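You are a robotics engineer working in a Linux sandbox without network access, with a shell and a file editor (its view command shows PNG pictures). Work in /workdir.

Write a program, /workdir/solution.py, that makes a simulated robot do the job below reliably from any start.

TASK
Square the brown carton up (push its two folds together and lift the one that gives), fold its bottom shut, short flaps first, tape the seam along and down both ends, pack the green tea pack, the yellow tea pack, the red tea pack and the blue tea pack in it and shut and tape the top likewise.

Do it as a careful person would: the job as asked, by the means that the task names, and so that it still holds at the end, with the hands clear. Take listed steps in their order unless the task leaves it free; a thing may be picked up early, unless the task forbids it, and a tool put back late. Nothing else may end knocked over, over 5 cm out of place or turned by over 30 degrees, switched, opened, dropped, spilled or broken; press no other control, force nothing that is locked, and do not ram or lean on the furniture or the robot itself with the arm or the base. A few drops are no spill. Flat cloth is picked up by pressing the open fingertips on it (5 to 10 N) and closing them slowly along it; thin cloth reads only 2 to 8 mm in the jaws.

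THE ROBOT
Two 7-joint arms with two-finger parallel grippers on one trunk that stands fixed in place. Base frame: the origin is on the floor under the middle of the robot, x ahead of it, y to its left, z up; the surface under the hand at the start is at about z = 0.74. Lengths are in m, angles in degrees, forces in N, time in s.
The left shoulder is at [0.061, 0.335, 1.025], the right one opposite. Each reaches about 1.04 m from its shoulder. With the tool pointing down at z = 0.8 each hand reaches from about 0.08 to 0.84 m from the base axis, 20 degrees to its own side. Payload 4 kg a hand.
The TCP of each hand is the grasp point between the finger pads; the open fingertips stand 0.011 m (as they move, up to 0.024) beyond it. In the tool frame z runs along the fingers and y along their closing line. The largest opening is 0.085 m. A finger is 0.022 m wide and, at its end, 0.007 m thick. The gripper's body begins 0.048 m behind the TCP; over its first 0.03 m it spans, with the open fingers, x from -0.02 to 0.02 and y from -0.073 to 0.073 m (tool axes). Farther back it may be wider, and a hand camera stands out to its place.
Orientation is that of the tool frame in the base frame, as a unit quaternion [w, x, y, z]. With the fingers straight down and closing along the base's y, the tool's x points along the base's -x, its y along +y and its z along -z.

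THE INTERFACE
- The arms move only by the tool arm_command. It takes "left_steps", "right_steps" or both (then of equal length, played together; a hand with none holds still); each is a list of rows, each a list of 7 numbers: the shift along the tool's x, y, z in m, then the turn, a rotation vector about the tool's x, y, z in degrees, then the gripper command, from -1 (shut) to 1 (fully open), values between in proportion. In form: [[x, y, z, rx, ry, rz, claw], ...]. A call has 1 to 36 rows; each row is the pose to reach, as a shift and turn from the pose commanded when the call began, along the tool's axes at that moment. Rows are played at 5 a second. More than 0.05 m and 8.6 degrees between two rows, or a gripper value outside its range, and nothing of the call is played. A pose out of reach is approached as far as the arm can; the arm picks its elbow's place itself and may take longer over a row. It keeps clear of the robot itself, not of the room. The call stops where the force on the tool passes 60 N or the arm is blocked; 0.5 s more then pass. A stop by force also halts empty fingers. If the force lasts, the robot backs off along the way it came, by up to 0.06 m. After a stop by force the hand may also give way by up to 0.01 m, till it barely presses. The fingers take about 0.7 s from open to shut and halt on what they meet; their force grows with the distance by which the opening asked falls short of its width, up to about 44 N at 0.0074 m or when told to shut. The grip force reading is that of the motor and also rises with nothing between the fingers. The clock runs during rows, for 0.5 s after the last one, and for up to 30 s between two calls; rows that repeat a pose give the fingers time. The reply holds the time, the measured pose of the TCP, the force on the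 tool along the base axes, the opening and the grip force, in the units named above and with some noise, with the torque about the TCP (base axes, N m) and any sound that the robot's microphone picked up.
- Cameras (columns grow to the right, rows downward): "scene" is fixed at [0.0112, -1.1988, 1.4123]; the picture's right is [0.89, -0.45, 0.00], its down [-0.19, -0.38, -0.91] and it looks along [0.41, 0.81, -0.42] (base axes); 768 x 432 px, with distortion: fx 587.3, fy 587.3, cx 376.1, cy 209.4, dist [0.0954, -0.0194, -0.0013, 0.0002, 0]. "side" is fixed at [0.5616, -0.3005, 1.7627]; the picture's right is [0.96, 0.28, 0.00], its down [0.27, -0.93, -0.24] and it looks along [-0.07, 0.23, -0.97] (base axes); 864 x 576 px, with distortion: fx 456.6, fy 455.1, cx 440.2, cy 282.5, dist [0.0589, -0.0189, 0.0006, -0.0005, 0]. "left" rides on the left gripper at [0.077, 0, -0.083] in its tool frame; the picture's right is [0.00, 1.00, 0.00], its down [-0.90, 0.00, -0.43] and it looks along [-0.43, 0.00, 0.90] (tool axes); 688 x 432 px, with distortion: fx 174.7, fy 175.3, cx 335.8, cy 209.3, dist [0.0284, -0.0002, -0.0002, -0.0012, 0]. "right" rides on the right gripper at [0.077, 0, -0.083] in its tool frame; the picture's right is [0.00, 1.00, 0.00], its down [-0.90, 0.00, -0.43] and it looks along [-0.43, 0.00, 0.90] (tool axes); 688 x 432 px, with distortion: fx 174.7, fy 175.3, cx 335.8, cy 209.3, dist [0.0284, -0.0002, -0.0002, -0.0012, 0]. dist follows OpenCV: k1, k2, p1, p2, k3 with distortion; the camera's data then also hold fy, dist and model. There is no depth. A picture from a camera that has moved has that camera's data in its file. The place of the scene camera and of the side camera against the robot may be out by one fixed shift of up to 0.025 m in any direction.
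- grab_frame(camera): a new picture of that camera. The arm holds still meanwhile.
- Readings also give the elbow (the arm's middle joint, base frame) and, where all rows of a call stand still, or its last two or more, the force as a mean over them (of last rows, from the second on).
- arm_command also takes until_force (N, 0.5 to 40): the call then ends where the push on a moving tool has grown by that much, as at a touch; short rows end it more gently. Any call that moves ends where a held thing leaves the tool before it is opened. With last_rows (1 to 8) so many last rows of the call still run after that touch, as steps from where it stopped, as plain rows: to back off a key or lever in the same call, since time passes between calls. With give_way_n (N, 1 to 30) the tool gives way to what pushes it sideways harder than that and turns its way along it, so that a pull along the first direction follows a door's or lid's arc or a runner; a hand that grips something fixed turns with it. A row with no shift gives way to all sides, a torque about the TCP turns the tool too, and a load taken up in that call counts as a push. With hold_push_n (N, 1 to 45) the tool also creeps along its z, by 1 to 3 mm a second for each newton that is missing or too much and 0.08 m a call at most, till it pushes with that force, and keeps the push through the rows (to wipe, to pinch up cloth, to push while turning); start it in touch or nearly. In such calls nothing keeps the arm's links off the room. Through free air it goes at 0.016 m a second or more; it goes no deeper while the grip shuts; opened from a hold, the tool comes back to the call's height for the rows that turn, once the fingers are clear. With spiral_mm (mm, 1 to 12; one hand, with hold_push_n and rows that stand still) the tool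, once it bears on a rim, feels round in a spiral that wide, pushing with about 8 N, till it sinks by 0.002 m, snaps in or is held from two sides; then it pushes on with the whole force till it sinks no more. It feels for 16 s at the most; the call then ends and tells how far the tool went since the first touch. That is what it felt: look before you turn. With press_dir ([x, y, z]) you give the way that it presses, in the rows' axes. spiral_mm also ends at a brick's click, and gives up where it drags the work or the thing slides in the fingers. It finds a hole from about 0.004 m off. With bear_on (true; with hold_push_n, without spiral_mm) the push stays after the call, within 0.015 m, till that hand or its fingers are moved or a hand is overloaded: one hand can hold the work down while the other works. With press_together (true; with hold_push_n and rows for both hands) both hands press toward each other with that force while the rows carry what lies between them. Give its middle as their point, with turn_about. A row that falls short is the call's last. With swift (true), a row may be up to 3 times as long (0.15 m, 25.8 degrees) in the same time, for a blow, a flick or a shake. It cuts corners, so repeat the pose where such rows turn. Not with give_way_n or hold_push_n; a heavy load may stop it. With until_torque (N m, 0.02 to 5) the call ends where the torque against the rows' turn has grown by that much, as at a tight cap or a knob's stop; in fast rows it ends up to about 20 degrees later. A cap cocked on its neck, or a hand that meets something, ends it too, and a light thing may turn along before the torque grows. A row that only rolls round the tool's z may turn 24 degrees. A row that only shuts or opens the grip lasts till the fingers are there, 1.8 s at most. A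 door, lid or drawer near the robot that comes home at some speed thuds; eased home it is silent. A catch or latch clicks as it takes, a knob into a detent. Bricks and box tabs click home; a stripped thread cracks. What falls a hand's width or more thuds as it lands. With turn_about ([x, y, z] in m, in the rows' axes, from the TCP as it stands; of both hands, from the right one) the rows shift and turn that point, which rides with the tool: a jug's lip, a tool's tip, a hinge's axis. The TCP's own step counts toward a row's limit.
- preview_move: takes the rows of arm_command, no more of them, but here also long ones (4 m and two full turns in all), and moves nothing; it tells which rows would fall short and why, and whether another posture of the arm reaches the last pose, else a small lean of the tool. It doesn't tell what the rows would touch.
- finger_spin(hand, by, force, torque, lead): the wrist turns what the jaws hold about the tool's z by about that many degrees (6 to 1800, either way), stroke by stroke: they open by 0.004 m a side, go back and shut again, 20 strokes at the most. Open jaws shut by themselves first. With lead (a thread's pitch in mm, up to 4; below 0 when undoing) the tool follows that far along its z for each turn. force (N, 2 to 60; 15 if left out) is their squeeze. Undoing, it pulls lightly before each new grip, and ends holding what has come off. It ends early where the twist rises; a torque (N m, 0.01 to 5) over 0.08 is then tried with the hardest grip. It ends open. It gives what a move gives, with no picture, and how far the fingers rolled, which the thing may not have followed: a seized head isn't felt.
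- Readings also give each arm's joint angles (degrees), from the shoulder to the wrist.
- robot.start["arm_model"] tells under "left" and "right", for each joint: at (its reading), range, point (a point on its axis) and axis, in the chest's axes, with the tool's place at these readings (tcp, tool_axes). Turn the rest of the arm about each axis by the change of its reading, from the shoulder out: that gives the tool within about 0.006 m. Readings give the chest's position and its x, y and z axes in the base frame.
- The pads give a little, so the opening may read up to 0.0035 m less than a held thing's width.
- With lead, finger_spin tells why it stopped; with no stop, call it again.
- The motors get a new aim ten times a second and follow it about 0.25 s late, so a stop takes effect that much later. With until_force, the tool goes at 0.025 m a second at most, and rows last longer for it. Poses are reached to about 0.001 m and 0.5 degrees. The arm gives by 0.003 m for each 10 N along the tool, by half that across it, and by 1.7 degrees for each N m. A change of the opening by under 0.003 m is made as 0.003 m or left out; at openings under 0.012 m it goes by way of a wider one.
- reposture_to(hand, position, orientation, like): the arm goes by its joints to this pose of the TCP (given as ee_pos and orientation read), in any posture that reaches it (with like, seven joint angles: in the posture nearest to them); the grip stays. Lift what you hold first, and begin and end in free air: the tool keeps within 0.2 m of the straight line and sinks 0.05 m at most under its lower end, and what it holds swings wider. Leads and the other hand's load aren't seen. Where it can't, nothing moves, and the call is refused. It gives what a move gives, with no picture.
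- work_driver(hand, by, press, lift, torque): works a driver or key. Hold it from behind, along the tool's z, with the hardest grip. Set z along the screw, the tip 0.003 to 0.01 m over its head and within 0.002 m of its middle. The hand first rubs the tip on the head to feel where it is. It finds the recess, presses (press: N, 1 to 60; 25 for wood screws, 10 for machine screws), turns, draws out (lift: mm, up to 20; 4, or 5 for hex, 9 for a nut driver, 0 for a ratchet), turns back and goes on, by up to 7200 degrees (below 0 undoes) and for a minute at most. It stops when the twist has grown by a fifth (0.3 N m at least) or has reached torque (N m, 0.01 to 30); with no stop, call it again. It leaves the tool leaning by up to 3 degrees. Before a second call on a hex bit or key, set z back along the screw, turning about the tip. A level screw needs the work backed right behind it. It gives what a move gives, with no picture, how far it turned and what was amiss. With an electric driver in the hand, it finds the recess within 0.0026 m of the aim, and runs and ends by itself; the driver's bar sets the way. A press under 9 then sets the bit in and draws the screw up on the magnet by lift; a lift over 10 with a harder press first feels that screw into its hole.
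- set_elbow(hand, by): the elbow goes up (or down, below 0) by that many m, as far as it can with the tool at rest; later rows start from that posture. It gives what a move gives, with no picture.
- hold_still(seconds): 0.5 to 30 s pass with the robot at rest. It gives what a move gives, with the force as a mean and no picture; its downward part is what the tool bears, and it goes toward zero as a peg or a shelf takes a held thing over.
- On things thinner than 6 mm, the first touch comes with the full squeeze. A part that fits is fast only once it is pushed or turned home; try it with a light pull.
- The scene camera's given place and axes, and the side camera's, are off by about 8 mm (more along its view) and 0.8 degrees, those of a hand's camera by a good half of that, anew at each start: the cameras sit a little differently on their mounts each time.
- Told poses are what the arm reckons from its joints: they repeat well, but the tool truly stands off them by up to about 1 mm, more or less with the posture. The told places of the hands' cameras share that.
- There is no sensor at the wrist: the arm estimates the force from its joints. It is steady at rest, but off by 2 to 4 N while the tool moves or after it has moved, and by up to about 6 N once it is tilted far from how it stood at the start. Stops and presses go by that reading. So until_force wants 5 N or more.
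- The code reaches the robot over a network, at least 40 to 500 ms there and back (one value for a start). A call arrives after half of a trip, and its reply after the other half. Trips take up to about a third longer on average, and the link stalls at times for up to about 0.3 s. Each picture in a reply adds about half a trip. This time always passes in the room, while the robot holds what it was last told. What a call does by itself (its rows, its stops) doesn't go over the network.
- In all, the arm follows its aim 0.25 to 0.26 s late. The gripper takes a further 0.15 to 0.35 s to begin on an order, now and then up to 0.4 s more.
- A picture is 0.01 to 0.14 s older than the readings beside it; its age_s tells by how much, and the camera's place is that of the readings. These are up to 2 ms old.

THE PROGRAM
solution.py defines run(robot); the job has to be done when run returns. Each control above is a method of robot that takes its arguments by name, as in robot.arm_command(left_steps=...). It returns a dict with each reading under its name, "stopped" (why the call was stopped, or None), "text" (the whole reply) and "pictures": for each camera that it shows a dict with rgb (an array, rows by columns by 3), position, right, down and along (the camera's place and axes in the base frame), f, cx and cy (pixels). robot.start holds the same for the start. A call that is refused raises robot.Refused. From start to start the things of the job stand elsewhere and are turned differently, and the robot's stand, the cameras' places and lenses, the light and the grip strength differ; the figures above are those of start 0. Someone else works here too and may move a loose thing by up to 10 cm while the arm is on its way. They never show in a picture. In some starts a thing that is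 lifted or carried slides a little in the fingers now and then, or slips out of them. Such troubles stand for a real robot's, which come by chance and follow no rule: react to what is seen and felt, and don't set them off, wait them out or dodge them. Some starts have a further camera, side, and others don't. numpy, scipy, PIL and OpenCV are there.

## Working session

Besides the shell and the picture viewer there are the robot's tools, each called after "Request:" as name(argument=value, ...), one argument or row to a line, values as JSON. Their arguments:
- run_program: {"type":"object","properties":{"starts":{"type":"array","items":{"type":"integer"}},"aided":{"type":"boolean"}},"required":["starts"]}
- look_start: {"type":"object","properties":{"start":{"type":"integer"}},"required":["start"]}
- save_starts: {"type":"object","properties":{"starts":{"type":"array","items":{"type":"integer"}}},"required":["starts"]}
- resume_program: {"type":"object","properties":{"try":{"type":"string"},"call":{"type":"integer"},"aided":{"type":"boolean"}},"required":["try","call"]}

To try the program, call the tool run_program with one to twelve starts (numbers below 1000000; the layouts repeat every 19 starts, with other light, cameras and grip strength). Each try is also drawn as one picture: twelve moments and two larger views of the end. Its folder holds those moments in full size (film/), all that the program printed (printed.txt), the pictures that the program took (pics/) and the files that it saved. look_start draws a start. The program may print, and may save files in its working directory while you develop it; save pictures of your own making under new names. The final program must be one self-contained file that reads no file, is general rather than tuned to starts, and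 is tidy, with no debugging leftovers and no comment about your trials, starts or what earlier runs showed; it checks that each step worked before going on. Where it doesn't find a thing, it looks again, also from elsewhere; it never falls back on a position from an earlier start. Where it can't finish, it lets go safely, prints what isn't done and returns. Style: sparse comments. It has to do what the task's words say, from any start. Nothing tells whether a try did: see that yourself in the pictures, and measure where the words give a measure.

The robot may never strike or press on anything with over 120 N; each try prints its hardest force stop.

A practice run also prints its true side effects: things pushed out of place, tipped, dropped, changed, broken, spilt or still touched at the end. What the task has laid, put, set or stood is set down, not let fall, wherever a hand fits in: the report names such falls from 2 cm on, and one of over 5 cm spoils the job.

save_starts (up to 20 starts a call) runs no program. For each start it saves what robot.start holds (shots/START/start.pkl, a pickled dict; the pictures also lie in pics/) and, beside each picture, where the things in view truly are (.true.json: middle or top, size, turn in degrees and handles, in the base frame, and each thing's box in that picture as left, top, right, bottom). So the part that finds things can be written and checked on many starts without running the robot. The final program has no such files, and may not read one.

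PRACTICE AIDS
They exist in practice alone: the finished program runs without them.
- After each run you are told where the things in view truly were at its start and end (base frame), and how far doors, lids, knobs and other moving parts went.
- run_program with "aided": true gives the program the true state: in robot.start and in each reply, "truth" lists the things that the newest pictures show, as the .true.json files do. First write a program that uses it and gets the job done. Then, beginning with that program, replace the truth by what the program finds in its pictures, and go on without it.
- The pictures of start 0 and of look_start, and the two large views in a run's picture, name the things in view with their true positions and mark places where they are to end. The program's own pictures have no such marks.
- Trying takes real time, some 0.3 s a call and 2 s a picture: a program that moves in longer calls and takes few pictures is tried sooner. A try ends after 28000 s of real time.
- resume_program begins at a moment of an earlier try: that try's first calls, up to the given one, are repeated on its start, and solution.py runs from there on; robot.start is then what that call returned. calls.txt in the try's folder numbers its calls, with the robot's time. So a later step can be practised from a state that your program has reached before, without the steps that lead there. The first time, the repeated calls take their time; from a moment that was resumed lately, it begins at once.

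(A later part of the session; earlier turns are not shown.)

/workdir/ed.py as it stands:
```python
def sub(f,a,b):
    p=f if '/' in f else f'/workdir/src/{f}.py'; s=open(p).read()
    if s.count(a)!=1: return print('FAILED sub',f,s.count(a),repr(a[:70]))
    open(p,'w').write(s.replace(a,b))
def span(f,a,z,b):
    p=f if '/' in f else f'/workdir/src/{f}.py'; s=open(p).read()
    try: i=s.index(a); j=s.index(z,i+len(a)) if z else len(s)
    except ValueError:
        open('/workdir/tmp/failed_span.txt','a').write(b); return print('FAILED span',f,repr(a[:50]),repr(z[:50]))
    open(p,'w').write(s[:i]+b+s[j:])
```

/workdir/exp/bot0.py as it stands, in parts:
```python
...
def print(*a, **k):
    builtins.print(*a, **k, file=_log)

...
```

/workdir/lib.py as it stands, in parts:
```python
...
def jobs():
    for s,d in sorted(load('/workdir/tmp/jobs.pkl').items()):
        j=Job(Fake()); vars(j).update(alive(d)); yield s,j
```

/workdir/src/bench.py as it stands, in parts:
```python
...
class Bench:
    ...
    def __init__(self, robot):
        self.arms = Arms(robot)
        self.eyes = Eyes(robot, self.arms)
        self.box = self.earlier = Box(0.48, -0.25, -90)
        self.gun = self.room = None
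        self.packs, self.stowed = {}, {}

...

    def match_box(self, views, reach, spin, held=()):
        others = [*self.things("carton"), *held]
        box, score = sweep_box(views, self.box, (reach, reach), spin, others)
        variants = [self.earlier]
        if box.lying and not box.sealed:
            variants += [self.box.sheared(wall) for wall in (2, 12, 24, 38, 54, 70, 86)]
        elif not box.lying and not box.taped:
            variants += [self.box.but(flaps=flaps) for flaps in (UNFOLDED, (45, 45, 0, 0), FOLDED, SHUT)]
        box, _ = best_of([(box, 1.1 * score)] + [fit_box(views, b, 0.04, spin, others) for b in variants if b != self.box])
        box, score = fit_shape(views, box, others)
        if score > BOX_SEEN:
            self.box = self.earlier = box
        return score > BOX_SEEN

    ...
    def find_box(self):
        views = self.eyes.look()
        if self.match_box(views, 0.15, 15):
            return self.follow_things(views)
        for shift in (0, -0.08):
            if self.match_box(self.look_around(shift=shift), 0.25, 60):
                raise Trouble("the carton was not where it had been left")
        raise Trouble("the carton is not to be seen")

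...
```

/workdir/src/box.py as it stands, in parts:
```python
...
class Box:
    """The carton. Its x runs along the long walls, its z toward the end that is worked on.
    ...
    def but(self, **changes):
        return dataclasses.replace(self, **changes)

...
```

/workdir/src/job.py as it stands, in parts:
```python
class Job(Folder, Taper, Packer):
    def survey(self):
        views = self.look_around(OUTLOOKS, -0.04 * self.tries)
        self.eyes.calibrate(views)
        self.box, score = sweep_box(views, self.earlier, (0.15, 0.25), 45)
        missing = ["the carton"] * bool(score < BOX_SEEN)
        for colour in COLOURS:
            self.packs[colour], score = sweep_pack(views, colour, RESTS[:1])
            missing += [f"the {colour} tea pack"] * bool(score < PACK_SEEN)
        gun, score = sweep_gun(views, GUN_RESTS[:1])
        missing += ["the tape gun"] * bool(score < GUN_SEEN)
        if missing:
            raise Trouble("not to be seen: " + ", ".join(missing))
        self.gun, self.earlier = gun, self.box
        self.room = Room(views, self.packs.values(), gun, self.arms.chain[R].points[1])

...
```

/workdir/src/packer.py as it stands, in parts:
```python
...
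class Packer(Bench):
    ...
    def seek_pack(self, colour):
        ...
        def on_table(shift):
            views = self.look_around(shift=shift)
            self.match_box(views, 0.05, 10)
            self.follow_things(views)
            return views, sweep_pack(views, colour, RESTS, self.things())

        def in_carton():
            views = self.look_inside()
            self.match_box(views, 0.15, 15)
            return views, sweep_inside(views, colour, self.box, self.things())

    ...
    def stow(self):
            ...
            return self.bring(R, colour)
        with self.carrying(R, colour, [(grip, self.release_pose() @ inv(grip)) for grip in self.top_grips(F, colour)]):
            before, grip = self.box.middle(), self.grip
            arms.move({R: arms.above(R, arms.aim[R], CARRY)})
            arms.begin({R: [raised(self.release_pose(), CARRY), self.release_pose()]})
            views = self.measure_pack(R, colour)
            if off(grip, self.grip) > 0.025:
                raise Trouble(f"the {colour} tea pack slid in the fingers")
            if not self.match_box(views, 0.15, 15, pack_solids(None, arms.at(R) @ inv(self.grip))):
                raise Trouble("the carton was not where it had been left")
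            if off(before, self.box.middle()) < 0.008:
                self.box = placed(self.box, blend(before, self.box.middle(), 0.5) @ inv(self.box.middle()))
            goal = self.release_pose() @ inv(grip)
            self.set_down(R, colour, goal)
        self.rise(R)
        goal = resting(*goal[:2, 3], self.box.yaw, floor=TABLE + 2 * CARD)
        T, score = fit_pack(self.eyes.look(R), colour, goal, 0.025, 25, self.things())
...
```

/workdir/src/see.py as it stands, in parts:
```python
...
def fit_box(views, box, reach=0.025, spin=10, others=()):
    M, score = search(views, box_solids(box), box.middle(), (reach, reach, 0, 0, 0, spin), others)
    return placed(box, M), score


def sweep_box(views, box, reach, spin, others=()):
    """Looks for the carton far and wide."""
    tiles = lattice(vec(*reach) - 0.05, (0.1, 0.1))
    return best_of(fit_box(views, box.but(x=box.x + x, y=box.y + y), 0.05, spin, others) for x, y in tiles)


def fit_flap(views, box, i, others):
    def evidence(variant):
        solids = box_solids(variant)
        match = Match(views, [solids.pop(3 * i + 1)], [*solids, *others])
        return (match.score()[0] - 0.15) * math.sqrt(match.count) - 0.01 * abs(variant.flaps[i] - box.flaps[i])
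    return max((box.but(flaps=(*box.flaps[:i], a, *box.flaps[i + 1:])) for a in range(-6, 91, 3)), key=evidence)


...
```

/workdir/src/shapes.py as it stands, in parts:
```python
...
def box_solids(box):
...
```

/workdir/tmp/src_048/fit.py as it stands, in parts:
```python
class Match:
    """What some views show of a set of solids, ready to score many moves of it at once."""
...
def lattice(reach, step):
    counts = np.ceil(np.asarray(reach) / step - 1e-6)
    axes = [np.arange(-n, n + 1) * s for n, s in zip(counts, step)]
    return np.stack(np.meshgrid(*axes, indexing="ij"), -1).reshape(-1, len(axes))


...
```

```bash
cd /workdir && cat > tmp/e.py <<'E'
from ed import *
span('see','''def sweep_box(''','''def fit_flap''','''def sweep_box(views, box, reach, spin, others=()):
    """Looks for the carton within that distance. A fit counts for more the more of it is in sight."""
    def evidence(found):
        near = found[0].near(vars(box), reach, 180)
        return near * found[1] * math.sqrt(Match(views, box_solids(found[0]), others).count)

    tiles = lattice([reach - 0.05] * 2, (0.1, 0.1))
    return max((fit_box(views, box.but(x=box.x + x, y=box.y + y), 0.05, spin, others) for x, y in tiles), key=evidence)


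''')
sub('bench','''    def match_box(self, views, reach, spin, held=()):''','''    def match_box(self, views, reach=0.125, spin=15, held=()):''')
sub('bench','(reach, reach), spin','reach, spin')
sub('bench','self.match_box(views, 0.15, 15)','self.match_box(views)')
sub('taper','self.match_box(views, 0.15, 15)','self.match_box(views)')
sub('packer','self.match_box(views, 0.15, 15)\n','self.match_box(views)\n')
sub('packer','self.match_box(views, 0.05, 10)\n','self.match_box(views)\n')
sub('packer','self.match_box(views, 0.15, 15, pack','self.match_box(views, held=pack')
sub('job','(0.15, 0.25), 45','0.25, 45')
E
./py tmp/e.py; cat > tmp/t.py <<'E'
from lib import *
for s,j in jobs(): print(s,round(j.box.x-.48,2),round(j.box.y+.25,2),round(j.box.yaw),end=' | ')
E
./py tmp/t.py; ./mk run=48_start20 call=174 drop=2 from=0.75 "until=step=='fold'" troubles=7
```

```text
1 0.05 -0.03 -98 | 2 0.0 -0.03 -109 | 3 0.06 0.07 -84 | 4 0.03 0.08 -72 | 5 0.04 0.09 -71 | 6 -0.06 0.1 -63 | 7 -0.08 0.04 -86 | 8 0.03 0.08 -56 | 9 0.05 0.05 -115 | 12 -0.05 0.01 -110 | 13 0.05 0.22 -104 | 14 -0.03 -0.08 -76 | 15 -0.09 -0.08 -55 | 16 -0.08 0.04 -86 | resume runs/048_start20 call 174
```

Request:
resume_program(
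  try="048_start20",
  call=174,
  aided=true,
)

```text
start 20: the program ran to its end; ended at 674 s after 145 calls; force stops 0; side effects: tea pack green was dropped, not set down; tea pack blue was dropped, not set down; tea pack yellow was dropped, not set down; tea pack red was dropped, not set down; tea pack was let fall 19 cm into its place; tea pack was let fall 19 cm into its place; picture: runs/052_start20/film.png
truly, at the start (base frame, m): brown carton middle [0.535, -0.214, 0.742], turned -98.0 degrees; tea pack middle [0.434, -0.024, 0.78], turned -58.0 degrees; brown carton inside top [0.49, -0.208, 0.813], turned -98.0 degrees; tea pack middle [0.413, 0.08, 0.78], turned -121.0 degrees; tea pack middle [0.553, -0.009, 0.78], turned 153.0 degrees; tea pack middle [0.554, 0.093, 0.78], turned 49.0 degrees; brown carton left bottom flap middle [0.457, -0.173, 0.748], turned to 0.0 degrees (shut 90.0, open 0.0); brown carton left wall middle [0.539, -0.184, 0.748], turned to 2.0 degrees (shut 90.0, open 0.0); brown carton front bottom flap middle [0.449, -0.203, 0.742], turned to 0.0 degrees (shut 90.0, open 0.0); brown carton back wall middle [0.516, -0.353, 0.751], turned to 178.0 degrees (shut 90.0, open 0.0); brown carton back bottom flap middle [0.43, -0.341, 0.751], turned to 0.0 degrees (shut 90.0, open 0.0); brown carton left top flap middle [0.62, -0.195, 0.748], turned to 0.0 degrees (shut 90.0, open 0.0); brown carton front top flap middle [0.62, -0.226, 0.742], turned to 0.0 degrees (shut 90.0, open 0.0); brown carton right bottom flap middle [0.43, -0.372, 0.744], turned to -0.0 degrees (shut 90.0, open 0.0); brown carton back top flap middle [0.602, -0.364, 0.751], turned to 0.0 degrees (shut 90.0, open 0.0); carton leaflet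 middle [0.804, -0.121, 0.873], turned -71.0 degrees
truly, at the end (base frame, m): brown carton middle [0.562, -0.276, 0.792], turned -89.0 degrees; tea pack middle [0.448, -0.231, 0.782], turned -89.0 degrees; brown carton inside top [0.49, -0.277, 0.748], turned -89.0 degrees; tea pack middle [0.528, -0.22, 0.787], turned -89.0 degrees; tea pack middle [0.534, -0.328, 0.787], turned -89.0 degrees; tea pack middle [0.474, -0.335, 0.782], turned -89.0 degrees; brown carton left top flap middle [0.489, -0.169, 0.874], turned to -10.8 degrees (shut 90.0, open 0.0); brown carton front top flap middle [0.562, -0.276, 0.879], turned to -0.2 degrees (shut 90.0, open 0.0); brown carton back top flap middle [0.419, -0.278, 0.879], turned to 0.9 degrees (shut 90.0, open 0.0); brown carton left wall middle [0.489, -0.175, 0.792], turned to 89.9 degrees (shut 90.0, open 0.0); brown carton right top flap middle [0.491, -0.379, 0.875], turned to -0.1 degrees (shut 90.0, open 0.0); brown carton back wall middle [0.418, -0.278, 0.792], turned to 90.1 degrees (shut 90.0, open 0.0); brown carton left bottom flap middle [0.489, -0.211, 0.745], turned to 89.7 degrees (shut 90.0, open 0.0); brown carton front bottom flap middle [0.526, -0.277, 0.742], turned to 90.0 degrees (shut 90.0, open 0.0); brown carton back bottom flap middle [0.454, -0.278, 0.742], turned to 90.0 degrees (shut 90.0, open 0.0); brown carton right wall middle [0.491, -0.379, 0.792], turned to 89.9 degrees (shut 90.0, open 0.0)
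truly, parts that move: brown carton left bottom flap turns from 90 (shut) to 0 (open) degrees: 0 at the start, 0 to 89.9 on the way, 89.7 at the end; brown carton left wall turns from 90 (shut) to 0 (open) degrees: 2 at the start, 2 to 89.9 on the way, 89.9 at the end; brown carton front bottom flap turns from 90 (shut) to 0 (open) degrees: 0 at the start, 0 to 90.2 on the way, 90 at the end; brown carton back wall turns from 90 (shut) to 0 (open) degrees: 178 at the start, 90.1 to 178 on the way, 90.1 at the end; brown carton back bottom flap turns from 90 (shut) to 0 (open) degrees: 0 at the start, 0 to 90.2 on the way, 90 at the end; brown carton left top flap turns from 90 (shut) to 0 (open) degrees: 0 at the start, -23.2 to 0 on the way, -10.8 at the end; brown carton front top flap turns from 90 (shut) to 0 (open) degrees: 0 at the start, -0.2 to 0 on the way, -0.2 at the end; brown carton right bottom flap turns from 90 (shut) to 0 (open) degrees: -0 at the start, -0 to 89.9 on the way, 89.7 at the end
stow: the green tea pack slipped out of the fingers
stow: the yellow tea pack slipped out of the fingers
stow: the red tea pack slipped out of the fingers
stow: the blue tea pack slipped out of the fingers
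```

```bash
cd /workdir; ./nt 52_start20 | cut -c1-300
```

```text
;stow @174 cpu 0;pack green 0.48 err 0.5mm 0.0;BUMP drop at 12 of 17;!! stow the green tea pack slipped out of the fingers
stow @192 cpu 1;inside green 0.41;tilted green 0.41;FOUND green [ 0.435 -0.281  0.782] [1. 0. 0.] in err 1.7mm 3.0
stow @205 cpu 8;stowed 0.46 [ -7. -40. -10.] [42. 28. 35.] e 1.7mm 3.0;easiest right 205 of 216 cost 1.8 least 1.8
stow @213 cpu 9;inside green 0.40;tilted green 0.40;FOUND green [ 0.441 -0.23   0.782] [1. 0. 0.] in err 0.5mm -0.0
stow @226 cpu 15;stowed 0.40 [-46. -39. -10.] [41. 27. 35.] e 0.5mm -0.0
stow @226 cpu 15;pack yellow 0.45 err 0.7mm 0.0;BUMP drop at 6 of 8;!! stow the yellow tea pack slipped out of the fingers
stow @244 cpu 16;inside yellow 0.37;tilted yellow 0.37;FOUND yellow [ 0.53  -0.219  0.787] [0. 0. 1.] in err 1.0mm 0.0
stow @257 cpu 22;stowed 0.38 [-56.  44.  -5.] [35. 26. 40.] e 1.0mm 0.0
stow @257 cpu 22;pack red 0.47 err 0.7mm 0.0;BUMP drop at 12 of 14;!! stow the red tea pack slipped out of the fingers
stow @275 cpu 23;inside red 0.37;tilted red 0.37;FOUND red [ 0.535 -0.327  0.787] [0. 0. 1.] in err 0.7mm 0.0
stow @288 cpu 30;stowed 0.36 [53. 44. -5.] [35. 26. 40.] e 0.7mm 0.0
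stow @288 cpu 30;pack blue 0.49 err 0.8mm 0.0;BUMP drop at 14 of 17;!! stow the blue tea pack slipped out of the fingers
stow @306 cpu 31;inside blue 0.52;tilted blue 0.52;FOUND blue [ 0.474 -0.334  0.782] [1. 0. 0.] in err 0.6mm -0.0
stow @319 cpu 38;stowed 0.57 [ 58. -16. -10.] [40. 26. 35.] e 0.6mm -0.0;STOP last;
```

```bash
cd /workdir && cat > tmp/e.py <<'E'
from ed import *
sub('see','''    tiles = lattice([reach - 0.05] * 2, (0.1, 0.1))
''','''    tiles = [tile for tile in lattice((reach, reach), (0.1, 0.1)) if np.linalg.norm(tile) < reach + 0.03]
''')
sub('job','0.25, 45','0.28, 45')
sub('bench','0.25, 60','0.28, 60')
sub('bench','Box(0.48, -0.25, -90)','Box(0.48, -0.2, -90)')
sub('see','for a in range(-6, 91, 3)','for a in range(-12, 91, 3)')
E
./py tmp/e.py; ./mk troubles=12; df -h /workdir | tail -1; du -sh runs
```

```text
/dev/vda        252G  3.8G   78G   5% /
2.3G	runs
```

Request:
run_program(
  starts=[10,11,17,37,19,35,45],
  aided=true,
)

```text
start 10: the program ran to its end; ended at 828 s after 459 calls; force stops 0; side effects: tea pack was let fall 2 cm into its place; picture: runs/053_start10/film.png
truly, at the start (base frame, m): brown carton middle [0.398, -0.104, 0.742], turned -87.0 degrees; tea pack middle [0.385, 0.061, 0.78], turned 150.0 degrees; brown carton inside top [0.354, -0.106, 0.814], turned -87.0 degrees; tea pack middle [0.325, 0.158, 0.78], turned 108.0 degrees; tea pack middle [0.577, 0.077, 0.78], turned -155.0 degrees; tea pack middle [0.488, 0.126, 0.78], turned -97.0 degrees; brown carton back wall middle [0.405, -0.243, 0.751], turned to 178.0 degrees (shut 90.0, open 0.0); brown carton back top flap middle [0.491, -0.239, 0.751], turned to 0.0 degrees (shut 90.0, open 0.0); brown carton left wall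 middle [0.397, -0.073, 0.748], turned to 2.0 degrees (shut 90.0, open 0.0); brown carton back bottom flap middle [0.319, -0.247, 0.751], turned to 0.0 degrees (shut 90.0, open 0.0); brown carton front top flap middle [0.485, -0.099, 0.742], turned to -0.0 degrees (shut 90.0, open 0.0); brown carton left top flap middle [0.479, -0.07, 0.748], turned to 0.0 degrees (shut 90.0, open 0.0); brown carton front bottom flap middle [0.312, -0.108, 0.742], turned to -0.0 degrees (shut 90.0, open 0.0); brown carton left bottom flap middle [0.315, -0.077, 0.748], turned to 0.0 degrees (shut 90.0, open 0.0); carton leaflet middle [0.79, -0.175, 0.873], turned -78.0 degrees
truly, at the end (base frame, m): brown carton middle [0.5, -0.251, 0.792], turned -98.0 degrees; tea pack middle [0.468, -0.194, 0.787], turned -98.0 degrees; brown carton inside top [0.429, -0.241, 0.748], turned -98.0 degrees; tea pack middle [0.453, -0.292, 0.787], turned 82.0 degrees; tea pack middle [0.411, -0.053, 0.78], turned 90.0 degrees; tea pack middle [0.467, 0.077, 0.78], turned -99.0 degrees; brown carton left top flap middle [0.443, -0.139, 0.875], turned to -1.5 degrees (shut 90.0, open 0.0); brown carton left wall middle [0.443, -0.14, 0.792], turned to 90.0 degrees (shut 90.0, open 0.0); brown carton back top flap middle [0.359, -0.231, 0.879], turned to 1.3 degrees (shut 90.0, open 0.0); brown carton front top flap middle [0.5, -0.251, 0.879], turned to 0.5 degrees (shut 90.0, open 0.0); brown carton left bottom flap middle [0.438, -0.175, 0.746], turned to 89.9 degrees (shut 90.0, open 0.0); brown carton back wall middle [0.358, -0.231, 0.792], turned to 90.0 degrees (shut 90.0, open 0.0); brown carton back bottom flap middle [0.393, -0.236, 0.742], turned to 90.2 degrees (shut 90.0, open 0.0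); brown carton front bottom flap middle [0.465, -0.246, 0.742], turned to 90.2 degrees (shut 90.0, open 0.0); brown carton right top flap middle [0.415, -0.342, 0.875], turned to -1.4 degrees (shut 90.0, open 0.0); brown carton right bottom flap middle [0.42, -0.306, 0.746], turned to 89.9 degrees (shut 90.0, open 0.0)
truly, parts that move: brown carton back wall turns from 90 (shut) to 0 (open) degrees: 178 at the start, 45 to 178 on the way, 90 at the end; brown carton back top flap turns from 90 (shut) to 0 (open) degrees: 0 at the start, -0.7 to 3.3 on the way, 1.3 at the end; brown carton left wall turns from 90 (shut) to 0 (open) degrees: 2 at the start, 2 to 135 on the way, 90 at the end; brown carton back bottom flap turns from 90 (shut) to 0 (open) degrees: 0 at the start, 0 to 90.4 on the way, 90.2 at the end; brown carton front top flap turns from 90 (shut) to 0 (open) degrees: -0 at the start, -1.3 to 2.4 on the way, 0.5 at the end; brown carton left top flap turns from 90 (shut) to 0 (open) degrees: 0 at the start, -1.9 to 0 on the way, -1.5 at the end; brown carton front bottom flap turns from 90 (shut) to 0 (open) degrees: -0 at the start, -0 to 90.4 on the way, 90.2 at the end; brown carton left bottom flap turns from 90 (shut) to 0 (open) degrees: 0 at the start, 0 to 90.4 on the way, 89.9 at the end
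stow: the red tea pack slid in the fingers
stow: the red tea pack is not where it was
stow: the red tea pack slipped out of the fingers
stow: the red tea pack slid in the fingers
stow: the red tea pack is not where it was
stow: the red tea pack is not where it was
stow: the red tea pack slid in the fingers
stow: the red tea pack is not where it was

start 11: the program ran to its end; ended at 865 s after 435 calls; force stops 0; side effects: none; picture: runs/053_start11/film.png
truly, at the start (base frame, m): brown carton middle [0.481, -0.152, 0.742], turned -85.0 degrees; tea pack middle [0.387, 0.043, 0.78], turned -85.0 degrees; brown carton inside top [0.437, -0.156, 0.813], turned -85.0 degrees; tea pack middle [0.508, 0.137, 0.78], turned -33.0 degrees; tea pack middle [0.502, 0.027, 0.78], turned 35.0 degrees; tea pack middle [0.377, 0.143, 0.78], turned 168.0 degrees; brown carton left bottom flap middle [0.396, -0.129, 0.748], turned to 0.0 degrees (shut 90.0, open 0.0); brown carton front bottom flap middle [0.395, -0.159, 0.742], turned to 0.0 degrees (shut 90.0, open 0.0); brown carton back bottom flap middle [0.407, -0.299, 0.751], turned to 0.0 degrees (shut 90.0, open 0.0); brown carton left wall middle [0.479, -0.122, 0.748], turned to 2.0 degrees (shut 90.0, open 0.0); brown carton back wall middle [0.493, -0.291, 0.751], turned to 178.0 degrees (shut 90.0, open 0.0); brown carton right bottom flap middle [0.414, -0.328, 0.744], turned to -0.0 degrees (shut 90.0, open 0.0); brown carton right wall middle [0.496, -0.322, 0.744], turned to 2.0 degrees (shut 90.0, open 0.0); brown carton left top flap middle [0.561, -0.115, 0.748], turned to 0.0 degrees (shut 90.0, open 0.0); brown carton front top flap middle [0.567, -0.145, 0.742], turned to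 0.0 degrees (shut 90.0, open 0.0); brown carton back top flap middle [0.579, -0.284, 0.751], turned to 0.0 degrees (shut 90.0, open 0.0)
truly, at the end (base frame, m): brown carton middle [0.453, -0.263, 0.792], turned -151.0 degrees; tea pack middle [0.478, -0.202, 0.787], turned -150.0 degrees; brown carton inside top [0.418, -0.2, 0.748], turned -151.0 degrees; tea pack middle [0.391, -0.252, 0.787], turned 30.0 degrees; tea pack middle [0.446, -0.143, 0.787], turned -150.0 degrees; tea pack middle [0.36, -0.194, 0.787], turned 30.0 degrees; brown carton left top flap middle [0.475, -0.168, 0.839], turned to 90.0 degrees (shut 90.0, open 0.0); brown carton right top flap middle [0.36, -0.233, 0.839], turned to 90.0 degrees (shut 90.0, open 0.0); brown carton back top flap middle [0.4, -0.169, 0.843], turned to 90.3 degrees (shut 90.0, open 0.0); brown carton front top flap middle [0.436, -0.232, 0.843], turned to 90.3 degrees (shut 90.0, open 0.0); brown carton right wall middle [0.329, -0.25, 0.792], turned to 89.9 degrees (shut 90.0, open 0.0); brown carton left wall middle [0.507, -0.15, 0.792], turned to 89.9 degrees (shut 90.0, open 0.0); brown carton back wall middle [0.383, -0.137, 0.792], turned to 90.1 degrees (shut 90.0, open 0.0); brown carton left bottom flap middle [0.475, -0.168, 0.745], turned to 89.7 degrees (shut 90.0, open 0.0); brown carton back bottom flap middle [0.4, -0.169, 0.742], turned to 90.0 degrees (shut 90.0, open 0.0); brown carton front bottom flap middle [0.436, -0.232, 0.742], turned to 90.0 degrees (shut 90.0, open 0.0)
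truly, parts that move: brown carton left bottom flap turns from 90 (shut) to 0 (open) degrees: 0 at the start, 0 to 90 on the way, 89.7 at the end; brown carton front bottom flap turns from 90 (shut) to 0 (open) degrees: 0 at the start, -0.3 to 90.3 on the way, 90 at the end; brown carton back bottom flap turns from 90 (shut) to 0 (open) degrees: 0 at the start, 0 to 90.3 on the way, 90 at the end; brown carton left wall turns from 90 (shut) to 0 (open) degrees: 2 at the start, 2 to 135 on the way, 89.9 at the end; brown carton back wall turns from 90 (shut) to 0 (open) degrees: 178 at the start, 45 to 178 on the way, 90.1 at the end; brown carton right bottom flap turns from 90 (shut) to 0 (open) degrees: -0 at the start, -0 to 90 on the way, 89.7 at the end; brown carton right wall turns from 90 (shut) to 0 (open) degrees: 2 at the start, 2 to 135 on the way, 89.9 at the end; brown carton left top flap turns from 90 (shut) to 0 (open) degrees: 0 at the start, -3.3 to 90 on the way, 90 at the end
stow: the blue tea pack is not in its place in the carton
stow: the blue tea pack is not to be seen

start 17: the program ran to its end; ended at 1056 s after 475 calls; force stops 0; side effects: none; picture: runs/053_start17/film.png
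truly, at the start (base frame, m): brown carton middle [0.442, -0.197, 0.742], turned -64.0 degrees; tea pack middle [0.376, -0.011, 0.78], turned 76.0 degrees; brown carton inside top [0.402, -0.216, 0.814], turned -64.0 degrees; tea pack middle [0.639, -0.01, 0.78], turned 132.0 degrees; tea pack middle [0.506, 0.038, 0.78], turned -43.0 degrees; tea pack middle [0.634, 0.097, 0.78], turned 107.0 degrees; brown carton back wall middle [0.503, -0.323, 0.751], turned to 178.0 degrees (shut 90.0, open 0.0); brown carton back bottom flap middle [0.425, -0.36, 0.751], turned to 0.0 degrees (shut 90.0, open 0.0); brown carton right wall middle [0.516, -0.35, 0.744], turned to 2.0 degrees (shut 90.0, open 0.0); brown carton right bottom flap middle [0.442, -0.386, 0.744], turned to -0.0 degrees (shut 90.0, open 0.0); brown carton back top flap middle [0.581, -0.286, 0.751], turned to 0.0 degrees (shut 90.0, open 0.0); brown carton front bottom flap middle [0.364, -0.234, 0.742], turned to -0.0 degrees (shut 90.0, open 0.0); brown carton left wall middle [0.429, -0.17, 0.748], turned to 2.0 degrees (shut 90.0, open 0.0); brown carton left bottom flap middle [0.355, -0.205, 0.748], turned to 0.0 degrees (shut 90.0, open 0.0); brown carton right top flap middle [0.59, -0.314, 0.744], turned to -0.0 degrees (shut 90.0, open 0.0); brown carton front top flap middle [0.52, -0.159, 0.742], turned to -0.0 degrees (shut 90.0, open 0.0)
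truly, at the end (base frame, m): brown carton middle [0.472, -0.267, 0.792], turned -154.0 degrees; tea pack middle [0.501, -0.207, 0.787], turned 26.0 degrees; brown carton inside top [0.441, -0.202, 0.748], turned -154.0 degrees; tea pack middle [0.412, -0.252, 0.787], turned -155.0 degrees; tea pack middle [0.473, -0.153, 0.787], turned 26.0 degrees; tea pack middle [0.381, -0.194, 0.787], turned -155.0 degrees; brown carton left top flap middle [0.5, -0.173, 0.839], turned to 90.0 degrees (shut 90.0, open 0.0); brown carton right top flap middle [0.381, -0.231, 0.839], turned to 90.0 degrees (shut 90.0, open 0.0); brown carton back top flap middle [0.425, -0.169, 0.843], turned to 90.3 degrees (shut 90.0, open 0.0); brown carton front top flap middle [0.456, -0.235, 0.843], turned to 90.3 degrees (shut 90.0, open 0.0); brown carton left wall middle [0.533, -0.158, 0.792], turned to 89.9 degrees (shut 90.0, open 0.0); brown carton right wall middle [0.349, -0.246, 0.792], turned to 89.9 degrees (shut 90.0, open 0.0); brown carton back wall middle [0.41, -0.137, 0.792], turned to 90.1 degrees (shut 90.0, open 0.0); brown carton left bottom flap middle [0.5, -0.173, 0.745], turned to 89.7 degrees (shut 90.0, open 0.0); brown carton back bottom flap middle [0.425, -0.169, 0.742], turned to 90.0 degrees (shut 90.0, open 0.0); brown carton front bottom flap middle [0.456, -0.235, 0.742], turned to 90.0 degrees (shut 90.0, open 0.0)
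truly, parts that move: brown carton back wall turns from 90 (shut) to 0 (open) degrees: 178 at the start, 45 to 178 on the way, 90.1 at the end; brown carton back bottom flap turns from 90 (shut) to 0 (open) degrees: 0 at the start, 0 to 90.3 on the way, 90 at the end; brown carton right wall turns from 90 (shut) to 0 (open) degrees: 2 at the start, 2 to 135 on the way, 89.9 at the end; brown carton right bottom flap turns from 90 (shut) to 0 (open) degrees: -0 at the start, -0 to 90 on the way, 89.7 at the end; brown carton back top flap turns from 90 (shut) to 0 (open) degrees: 0 at the start, -0.3 to 90.4 on the way, 90.3 at the end; brown carton front bottom flap turns from 90 (shut) to 0 (open) degrees: -0 at the start, -0.2 to 90.3 on the way, 90 at the end; brown carton left wall turns from 90 (shut) to 0 (open) degrees: 2 at the start, 2 to 135 on the way, 89.9 at the end; brown carton left bottom flap turns from 90 (shut) to 0 (open) degrees: 0 at the start, 0 to 90 on the way, 89.7 at the end
stow: the green tea pack is not where it was
stow: the red tea pack slid in the fingers
stow: the red tea pack is not where it was

start 37: the program ran to its end; ended at 846 s after 426 calls; force stops 0; side effects: none; picture: runs/053_start37/film.png
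truly, at the start (base frame, m): brown carton middle [0.495, -0.165, 0.742], turned -99.0 degrees; tea pack middle [0.347, 0.006, 0.78], turned -178.0 degrees; brown carton inside top [0.451, -0.158, 0.813], turned -99.0 degrees; tea pack middle [0.53, 0.144, 0.78], turned -96.0 degrees; tea pack middle [0.633, 0.176, 0.78], turned -82.0 degrees; tea pack middle [0.605, 0.039, 0.78], turned 132.0 degrees; brown carton back wall middle [0.473, -0.303, 0.751], turned to 178.0 degrees (shut 90.0, open 0.0); brown carton back top flap middle [0.558, -0.317, 0.751], turned to 0.0 degrees (shut 90.0, open 0.0); brown carton left wall middle [0.499, -0.135, 0.748], turned to 2.0 degrees (shut 90.0, open 0.0); brown carton back bottom flap middle [0.388, -0.29, 0.751], turned to 0.0 degrees (shut 90.0, open 0.0); brown carton right wall middle [0.468, -0.333, 0.744], turned to 2.0 degrees (shut 90.0, open 0.0); brown carton front top flap middle [0.58, -0.179, 0.742], turned to 0.0 degrees (shut 90.0, open 0.0); brown carton left top flap middle [0.581, -0.148, 0.748], turned to 0.0 degrees (shut 90.0, open 0.0); brown carton front bottom flap middle [0.409, -0.152, 0.742], turned to 0.0 degrees (shut 90.0, open 0.0); brown carton right top flap middle [0.55, -0.346, 0.744], turned to -0.0 degrees (shut 90.0, open 0.0); brown carton left bottom flap middle [0.418, -0.123, 0.748], turned to 0.0 degrees (shut 90.0, open 0.0)
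truly, at the end (base frame, m): brown carton middle [0.477, -0.265, 0.792], turned -154.0 degrees; tea pack middle [0.508, -0.206, 0.787], turned -154.0 degrees; brown carton inside top [0.445, -0.2, 0.748], turned -154.0 degrees; tea pack middle [0.418, -0.25, 0.787], turned -154.0 degrees; tea pack middle [0.478, -0.147, 0.787], turned 26.0 degrees; tea pack middle [0.389, -0.193, 0.787], turned 26.0 degrees; brown carton left top flap middle [0.505, -0.171, 0.839], turned to 90.0 degrees (shut 90.0, open 0.0); brown carton right top flap middle [0.386, -0.229, 0.839], turned to 90.0 degrees (shut 90.0, open 0.0); brown carton back top flap middle [0.429, -0.168, 0.843], turned to 90.3 degrees (shut 90.0, open 0.0); brown carton front top flap middle [0.461, -0.233, 0.843], turned to 90.3 degrees (shut 90.0, open 0.0); brown carton right wall middle [0.354, -0.245, 0.792], turned to 89.8 degrees (shut 90.0, open 0.0); brown carton left wall middle [0.537, -0.156, 0.792], turned to 89.8 degrees (shut 90.0, open 0.0); brown carton back wall middle [0.414, -0.136, 0.792], turned to 90.2 degrees (shut 90.0, open 0.0); brown carton left bottom flap middle [0.505, -0.171, 0.745], turned to 89.7 degrees (shut 90.0, open 0.0); brown carton back bottom flap middle [0.429, -0.168, 0.742], turned to 90.0 degrees (shut 90.0, open 0.0); brown carton front bottom flap middle [0.461, -0.233, 0.742], turned to 90.0 degrees (shut 90.0, open 0.0)
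truly, parts that move: brown carton back wall turns from 90 (shut) to 0 (open) degrees: 178 at the start, 45 to 178 on the way, 90.2 at the end; brown carton back top flap turns from 90 (shut) to 0 (open) degrees: 0 at the start, -0.7 to 90.3 on the way, 90.3 at the end; brown carton left wall turns from 90 (shut) to 0 (open) degrees: 2 at the start, 2 to 135 on the way, 89.8 at the end; brown carton back bottom flap turns from 90 (shut) to 0 (open) degrees: 0 at the start, 0 to 90.3 on the way, 90 at the end; brown carton right wall turns from 90 (shut) to 0 (open) degrees: 2 at the start, 2 to 135 on the way, 89.8 at the end; brown carton front top flap turns from 90 (shut) to 0 (open) degrees: 0 at the start, -0.5 to 90.3 on the way, 90.3 at the end; brown carton left top flap turns from 90 (shut) to 0 (open) degrees: 0 at the start, -5 to 90 on the way, 90 at the end; brown carton front bottom flap turns from 90 (shut) to 0 (open) degrees: 0 at the start, -0.3 to 90.3 on the way, 90 at the end
tape: the tape gun slid in the fingers

start 19: the program ran to its end; ended at 896 s after 468 calls; force stops 0; side effects: none; picture: runs/053_start19/film.png
truly, at the start (base frame, m): brown carton middle [0.527, -0.166, 0.742], turned -83.0 degrees; tea pack middle [0.366, -0.013, 0.78], turned 149.0 degrees; brown carton inside top [0.483, -0.171, 0.813], turned -83.0 degrees; tea pack middle [0.356, 0.114, 0.78], turned -166.0 degrees; tea pack middle [0.501, 0.018, 0.78], turned -63.0 degrees; tea pack middle [0.626, 0.01, 0.78], turned -125.0 degrees; brown carton back bottom flap middle [0.458, -0.315, 0.751], turned to 0.0 degrees (shut 90.0, open 0.0); brown carton right bottom flap middle [0.465, -0.344, 0.744], turned to -0.0 degrees (shut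 90.0, open 0.0); brown carton back wall middle [0.544, -0.305, 0.751], turned to 178.0 degrees (shut 90.0, open 0.0); brown carton right wall middle [0.547, -0.335, 0.744], turned to 2.0 degrees (shut 90.0, open 0.0); brown carton front bottom flap middle [0.441, -0.176, 0.742], turned to 0.0 degrees (shut 90.0, open 0.0); brown carton left bottom flap middle [0.442, -0.145, 0.748], turned to 0.0 degrees (shut 90.0, open 0.0); brown carton back top flap middle [0.629, -0.294, 0.751], turned to 0.0 degrees (shut 90.0, open 0.0); brown carton left wall middle [0.524, -0.136, 0.748], turned to 2.0 degrees (shut 90.0, open 0.0); brown carton right top flap middle [0.629, -0.325, 0.744], turned to -0.0 degrees (shut 90.0, open 0.0); brown carton front top flap middle [0.613, -0.155, 0.742], turned to 0.0 degrees (shut 90.0, open 0.0)
truly, at the end (base frame, m): brown carton middle [0.452, -0.265, 0.792], turned -151.0 degrees; tea pack middle [0.482, -0.203, 0.787], turned -148.0 degrees; brown carton inside top [0.418, -0.202, 0.748], turned -151.0 degrees; tea pack middle [0.392, -0.264, 0.787], turned -150.0 degrees; tea pack middle [0.448, -0.15, 0.787], turned -151.0 degrees; tea pack middle [0.359, -0.198, 0.787], turned 29.0 degrees; brown carton right top flap middle [0.36, -0.234, 0.839], turned to 90.0 degrees (shut 90.0, open 0.0); brown carton left top flap middle [0.476, -0.171, 0.839], turned to 90.0 degrees (shut 90.0, open 0.0); brown carton back top flap middle [0.4, -0.171, 0.843], turned to 90.3 degrees (shut 90.0, open 0.0); brown carton front top flap middle [0.435, -0.234, 0.843], turned to 90.3 degrees (shut 90.0, open 0.0); brown carton right wall middle [0.328, -0.251, 0.792], turned to 89.9 degrees (shut 90.0, open 0.0); brown carton left wall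 middle [0.507, -0.153, 0.792], turned to 89.9 degrees (shut 90.0, open 0.0); brown carton back wall middle [0.383, -0.139, 0.792], turned to 90.1 degrees (shut 90.0, open 0.0); brown carton left bottom flap middle [0.476, -0.171, 0.745], turned to 89.7 degrees (shut 90.0, open 0.0); brown carton back bottom flap middle [0.4, -0.171, 0.742], turned to 90.0 degrees (shut 90.0, open 0.0); brown carton front bottom flap middle [0.435, -0.234, 0.742], turned to 90.0 degrees (shut 90.0, open 0.0)
truly, parts that move: brown carton back bottom flap turns from 90 (shut) to 0 (open) degrees: 0 at the start, 0 to 90.3 on the way, 90 at the end; brown carton right bottom flap turns from 90 (shut) to 0 (open) degrees: -0 at the start, -0 to 90 on the way, 89.7 at the end; brown carton back wall turns from 90 (shut) to 0 (open) degrees: 178 at the start, 45 to 178 on the way, 90.1 at the end; brown carton right wall turns from 90 (shut) to 0 (open) degrees: 2 at the start, 2 to 135 on the way, 89.9 at the end; brown carton front bottom flap turns from 90 (shut) to 0 (open) degrees: 0 at the start, 0 to 90.3 on the way, 90 at the end; brown carton left bottom flap turns from 90 (shut) to 0 (open) degrees: 0 at the start, 0 to 90 on the way, 89.7 at the end; brown carton back top flap turns from 90 (shut) to 0 (open) degrees: 0 at the start, -0.3 to 90.4 on the way, 90.3 at the end; brown carton left wall turns from 90 (shut) to 0 (open) degrees: 2 at the start, 2 to 135 on the way, 89.9 at the end
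stow: the green tea pack is not where it was
stow: the yellow tea pack is not in its place in the carton
turn_lengthwise: things are not as the last step should have left them
stow: the red tea pack slipped out of the fingers

start 35: the program ran to its end; ended at 956 s after 504 calls; force stops 0; side effects: none; picture: runs/053_start35/film.png
truly, at the start (base frame, m): brown carton middle [0.39, -0.14, 0.742], turned -86.0 degrees; tea pack middle [0.247, 0.161, 0.78], turned -179.0 degrees; brown carton inside top [0.346, -0.143, 0.813], turned -86.0 degrees; tea pack middle [0.561, 0.134, 0.78], turned -102.0 degrees; tea pack middle [0.245, 0.012, 0.78], turned -16.0 degrees; tea pack middle [0.381, 0.081, 0.78], turned 77.0 degrees; brown carton back top flap middle [0.487, -0.272, 0.751], turned to 0.0 degrees (shut 90.0, open 0.0); brown carton right top flap middle [0.486, -0.303, 0.744], turned to -0.0 degrees (shut 90.0, open 0.0); brown carton back wall middle [0.401, -0.279, 0.751], turned to 178.0 degrees (shut 90.0, open 0.0); brown carton front top flap middle [0.477, -0.133, 0.742], turned to 0.0 degrees (shut 90.0, open 0.0); brown carton left top flap middle [0.47, -0.103, 0.748], turned to 0.0 degrees (shut 90.0, open 0.0); carton leaflet middle [0.734, -0.183, 0.873], turned -86.0 degrees; brown carton right wall middle [0.404, -0.309, 0.744], turned to 2.0 degrees (shut 90.0, open 0.0); brown carton left wall middle [0.388, -0.11, 0.748], turned to 2.0 degrees (shut 90.0, open 0.0); brown carton back bottom flap middle [0.315, -0.286, 0.751], turned to 0.0 degrees (shut 90.0, open 0.0); brown carton right bottom flap middle [0.322, -0.315, 0.744], turned to -0.0 degrees (shut 90.0, open 0.0)
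truly, at the end (base frame, m): brown carton middle [0.501, -0.253, 0.792], turned -98.0 degrees; tea pack middle [0.47, -0.198, 0.787], turned -98.0 degrees; brown carton inside top [0.43, -0.243, 0.748], turned -98.0 degrees; tea pack middle [0.457, -0.297, 0.787], turned -97.0 degrees; tea pack middle [0.405, -0.048, 0.766], turned 0.0 degrees; tea pack middle [0.381, 0.081, 0.78], turned 77.0 degrees; brown carton left top flap middle [0.444, -0.141, 0.875], turned to -1.4 degrees (shut 90.0, open 0.0); brown carton left wall middle [0.444, -0.142, 0.792], turned to 89.9 degrees (shut 90.0, open 0.0); brown carton back top flap middle [0.36, -0.233, 0.879], turned to 1.3 degrees (shut 90.0, open 0.0); brown carton front top flap middle [0.501, -0.253, 0.879], turned to 1.0 degrees (shut 90.0, open 0.0); brown carton back wall middle [0.359, -0.233, 0.792], turned to 90.1 degrees (shut 90.0, open 0.0); brown carton left bottom flap middle [0.439, -0.177, 0.746], turned to 89.9 degrees (shut 90.0, open 0.0); brown carton back bottom flap middle [0.394, -0.238, 0.742], turned to 90.2 degrees (shut 90.0, open 0.0); brown carton front bottom flap middle [0.466, -0.248, 0.742], turned to 90.2 degrees (shut 90.0, open 0.0); brown carton right top flap middle [0.416, -0.345, 0.875], turned to -1.4 degrees (shut 90.0, open 0.0); brown carton right bottom flap middle [0.421, -0.309, 0.746], turned to 89.9 degrees (shut 90.0, open 0.0)
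truly, parts that move: brown carton back top flap turns from 90 (shut) to 0 (open) degrees: 0 at the start, -0.4 to 3.8 on the way, 1.3 at the end; brown carton right top flap turns from 90 (shut) to 0 (open) degrees: -0 at the start, -4.4 to -0 on the way, -1.4 at the end; brown carton back wall turns from 90 (shut) to 0 (open) degrees: 178 at the start, 45 to 178 on the way, 90.1 at the end; brown carton front top flap turns from 90 (shut) to 0 (open) degrees: 0 at the start, -1.4 to 1.6 on the way, 1 at the end; brown carton left top flap turns from 90 (shut) to 0 (open) degrees: 0 at the start, -2.6 to 0 on the way, -1.4 at the end; brown carton right wall turns from 90 (shut) to 0 (open) degrees: 2 at the start, 2 to 135 on the way, 89.9 at the end; brown carton left wall turns from 90 (shut) to 0 (open) degrees: 2 at the start, 2 to 135 on the way, 89.9 at the end; brown carton back bottom flap turns from 90 (shut) to 0 (open) degrees: 0 at the start, 0 to 90.3 on the way, 90.2 at the end
stow: the red tea pack slid in the fingers
stow: the red tea pack is not where it was
stow: the red tea pack slid in the fingers
stow: the red tea pack is not where it was
stow: the red tea pack slid in the fingers
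stow: the red tea pack is not where it was

start 45: the program ran to its end; ended at 1130 s after 525 calls; force stops 0; side effects: tea pack was let fall 4 cm into its place; picture: runs/053_start45/film.png
truly, at the start (base frame, m): brown carton middle [0.39, -0.14, 0.742], turned -86.0 degrees; tea pack middle [0.436, 0.027, 0.78], turned 42.0 degrees; brown carton inside top [0.346, -0.143, 0.813], turned -86.0 degrees; tea pack middle [0.563, 0.136, 0.78], turned 78.0 degrees; tea pack middle [0.562, 0.031, 0.78], turned -90.0 degrees; tea pack middle [0.331, 0.082, 0.78], turned 162.0 degrees; brown carton back wall middle [0.401, -0.279, 0.751], turned to 178.0 degrees (shut 90.0, open 0.0); brown carton back top flap middle [0.487, -0.272, 0.751], turned to 0.0 degrees (shut 90.0, open 0.0); brown carton back bottom flap middle [0.315, -0.286, 0.751], turned to 0.0 degrees (shut 90.0, open 0.0); brown carton right wall middle [0.404, -0.309, 0.744], turned to 2.0 degrees (shut 90.0, open 0.0); brown carton left wall middle [0.388, -0.11, 0.748], turned to 2.0 degrees (shut 90.0, open 0.0); brown carton right top flap middle [0.486, -0.303, 0.744], turned to -0.0 degrees (shut 90.0, open 0.0); brown carton front top flap middle [0.477, -0.133, 0.742], turned to 0.0 degrees (shut 90.0, open 0.0); brown carton right bottom flap middle [0.322, -0.315, 0.744], turned to -0.0 degrees (shut 90.0, open 0.0); brown carton left top flap middle [0.47, -0.103, 0.748], turned to 0.0 degrees (shut 90.0, open 0.0); brown carton front bottom flap middle [0.304, -0.146, 0.742], turned to 0.0 degrees (shut 90.0, open 0.0)
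truly, at the end (base frame, m): brown carton middle [0.508, -0.234, 0.792], turned -97.0 degrees; tea pack middle [0.471, -0.178, 0.787], turned 84.0 degrees; brown carton inside top [0.436, -0.226, 0.748], turned -97.0 degrees; tea pack middle [0.468, -0.278, 0.787], turned 83.0 degrees; tea pack middle [0.42, 0.052, 0.766], turned -88.0 degrees; tea pack middle [0.294, 0.09, 0.78], turned 171.0 degrees; brown carton left top flap middle [0.448, -0.124, 0.875], turned to -1.4 degrees (shut 90.0, open 0.0); brown carton left wall middle [0.448, -0.125, 0.792], turned to 89.8 degrees (shut 90.0, open 0.0); brown carton back top flap middle [0.366, -0.218, 0.879], turned to 1.3 degrees (shut 90.0, open 0.0); brown carton left bottom flap middle [0.444, -0.16, 0.746], turned to 89.9 degrees (shut 90.0, open 0.0); brown carton front top flap middle [0.508, -0.234, 0.879], turned to 0.0 degrees (shut 90.0, open 0.0); brown carton back wall middle [0.365, -0.217, 0.792], turned to 90.2 degrees (shut 90.0, open 0.0); brown carton back bottom flap middle [0.4, -0.222, 0.742], turned to 90.2 degrees (shut 90.0, open 0.0); brown carton front bottom flap middle [0.472, -0.23, 0.742], turned to 90.2 degrees (shut 90.0, open 0.0); brown carton right top flap middle [0.424, -0.328, 0.875], turned to -1.4 degrees (shut 90.0, open 0.0); brown carton right bottom flap middle [0.429, -0.291, 0.746], turned to 89.9 degrees (shut 90.0, open 0.0)
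truly, parts that move: brown carton back wall turns from 90 (shut) to 0 (open) degrees: 178 at the start, 45 to 178 on the way, 90.2 at the end; brown carton back top flap turns from 90 (shut) to 0 (open) degrees: 0 at the start, -0.7 to 3.4 on the way, 1.3 at the end; brown carton back bottom flap turns from 90 (shut) to 0 (open) degrees: 0 at the start, 0 to 90.3 on the way, 90.2 at the end; brown carton right wall turns from 90 (shut) to 0 (open) degrees: 2 at the start, 2 to 135 on the way, 89.8 at the end; brown carton left wall turns from 90 (shut) to 0 (open) degrees: 2 at the start, 2 to 135 on the way, 89.8 at the end; brown carton right top flap turns from 90 (shut) to 0 (open) degrees: -0 at the start, -4.1 to 2.3 on the way, -1.4 at the end; brown carton front top flap turns from 90 (shut) to 0 (open) degrees: 0 at the start, -1.9 to 1.7 on the way, 0 at the end; brown carton right bottom flap turns from 90 (shut) to 0 (open) degrees: -0 at the start, -0 to 90 on the way, 89.9 at the end
tape: the tape gun slipped out of the fingers
stow: the red tea pack is not where it was
stow: a pose was out of reach
stow: the red tea pack slid in the fingers
stow: the red tea pack is not where it was
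stow: the red tea pack slid in the fingers
stow: the fingers missed the red tea pack
stow: the fingers missed the red tea pack
stow: the fingers missed the red tea pack
stow: the fingers missed the red tea pack
stow: the fingers missed the red tea pack
stow: the fingers missed the red tea pack
```

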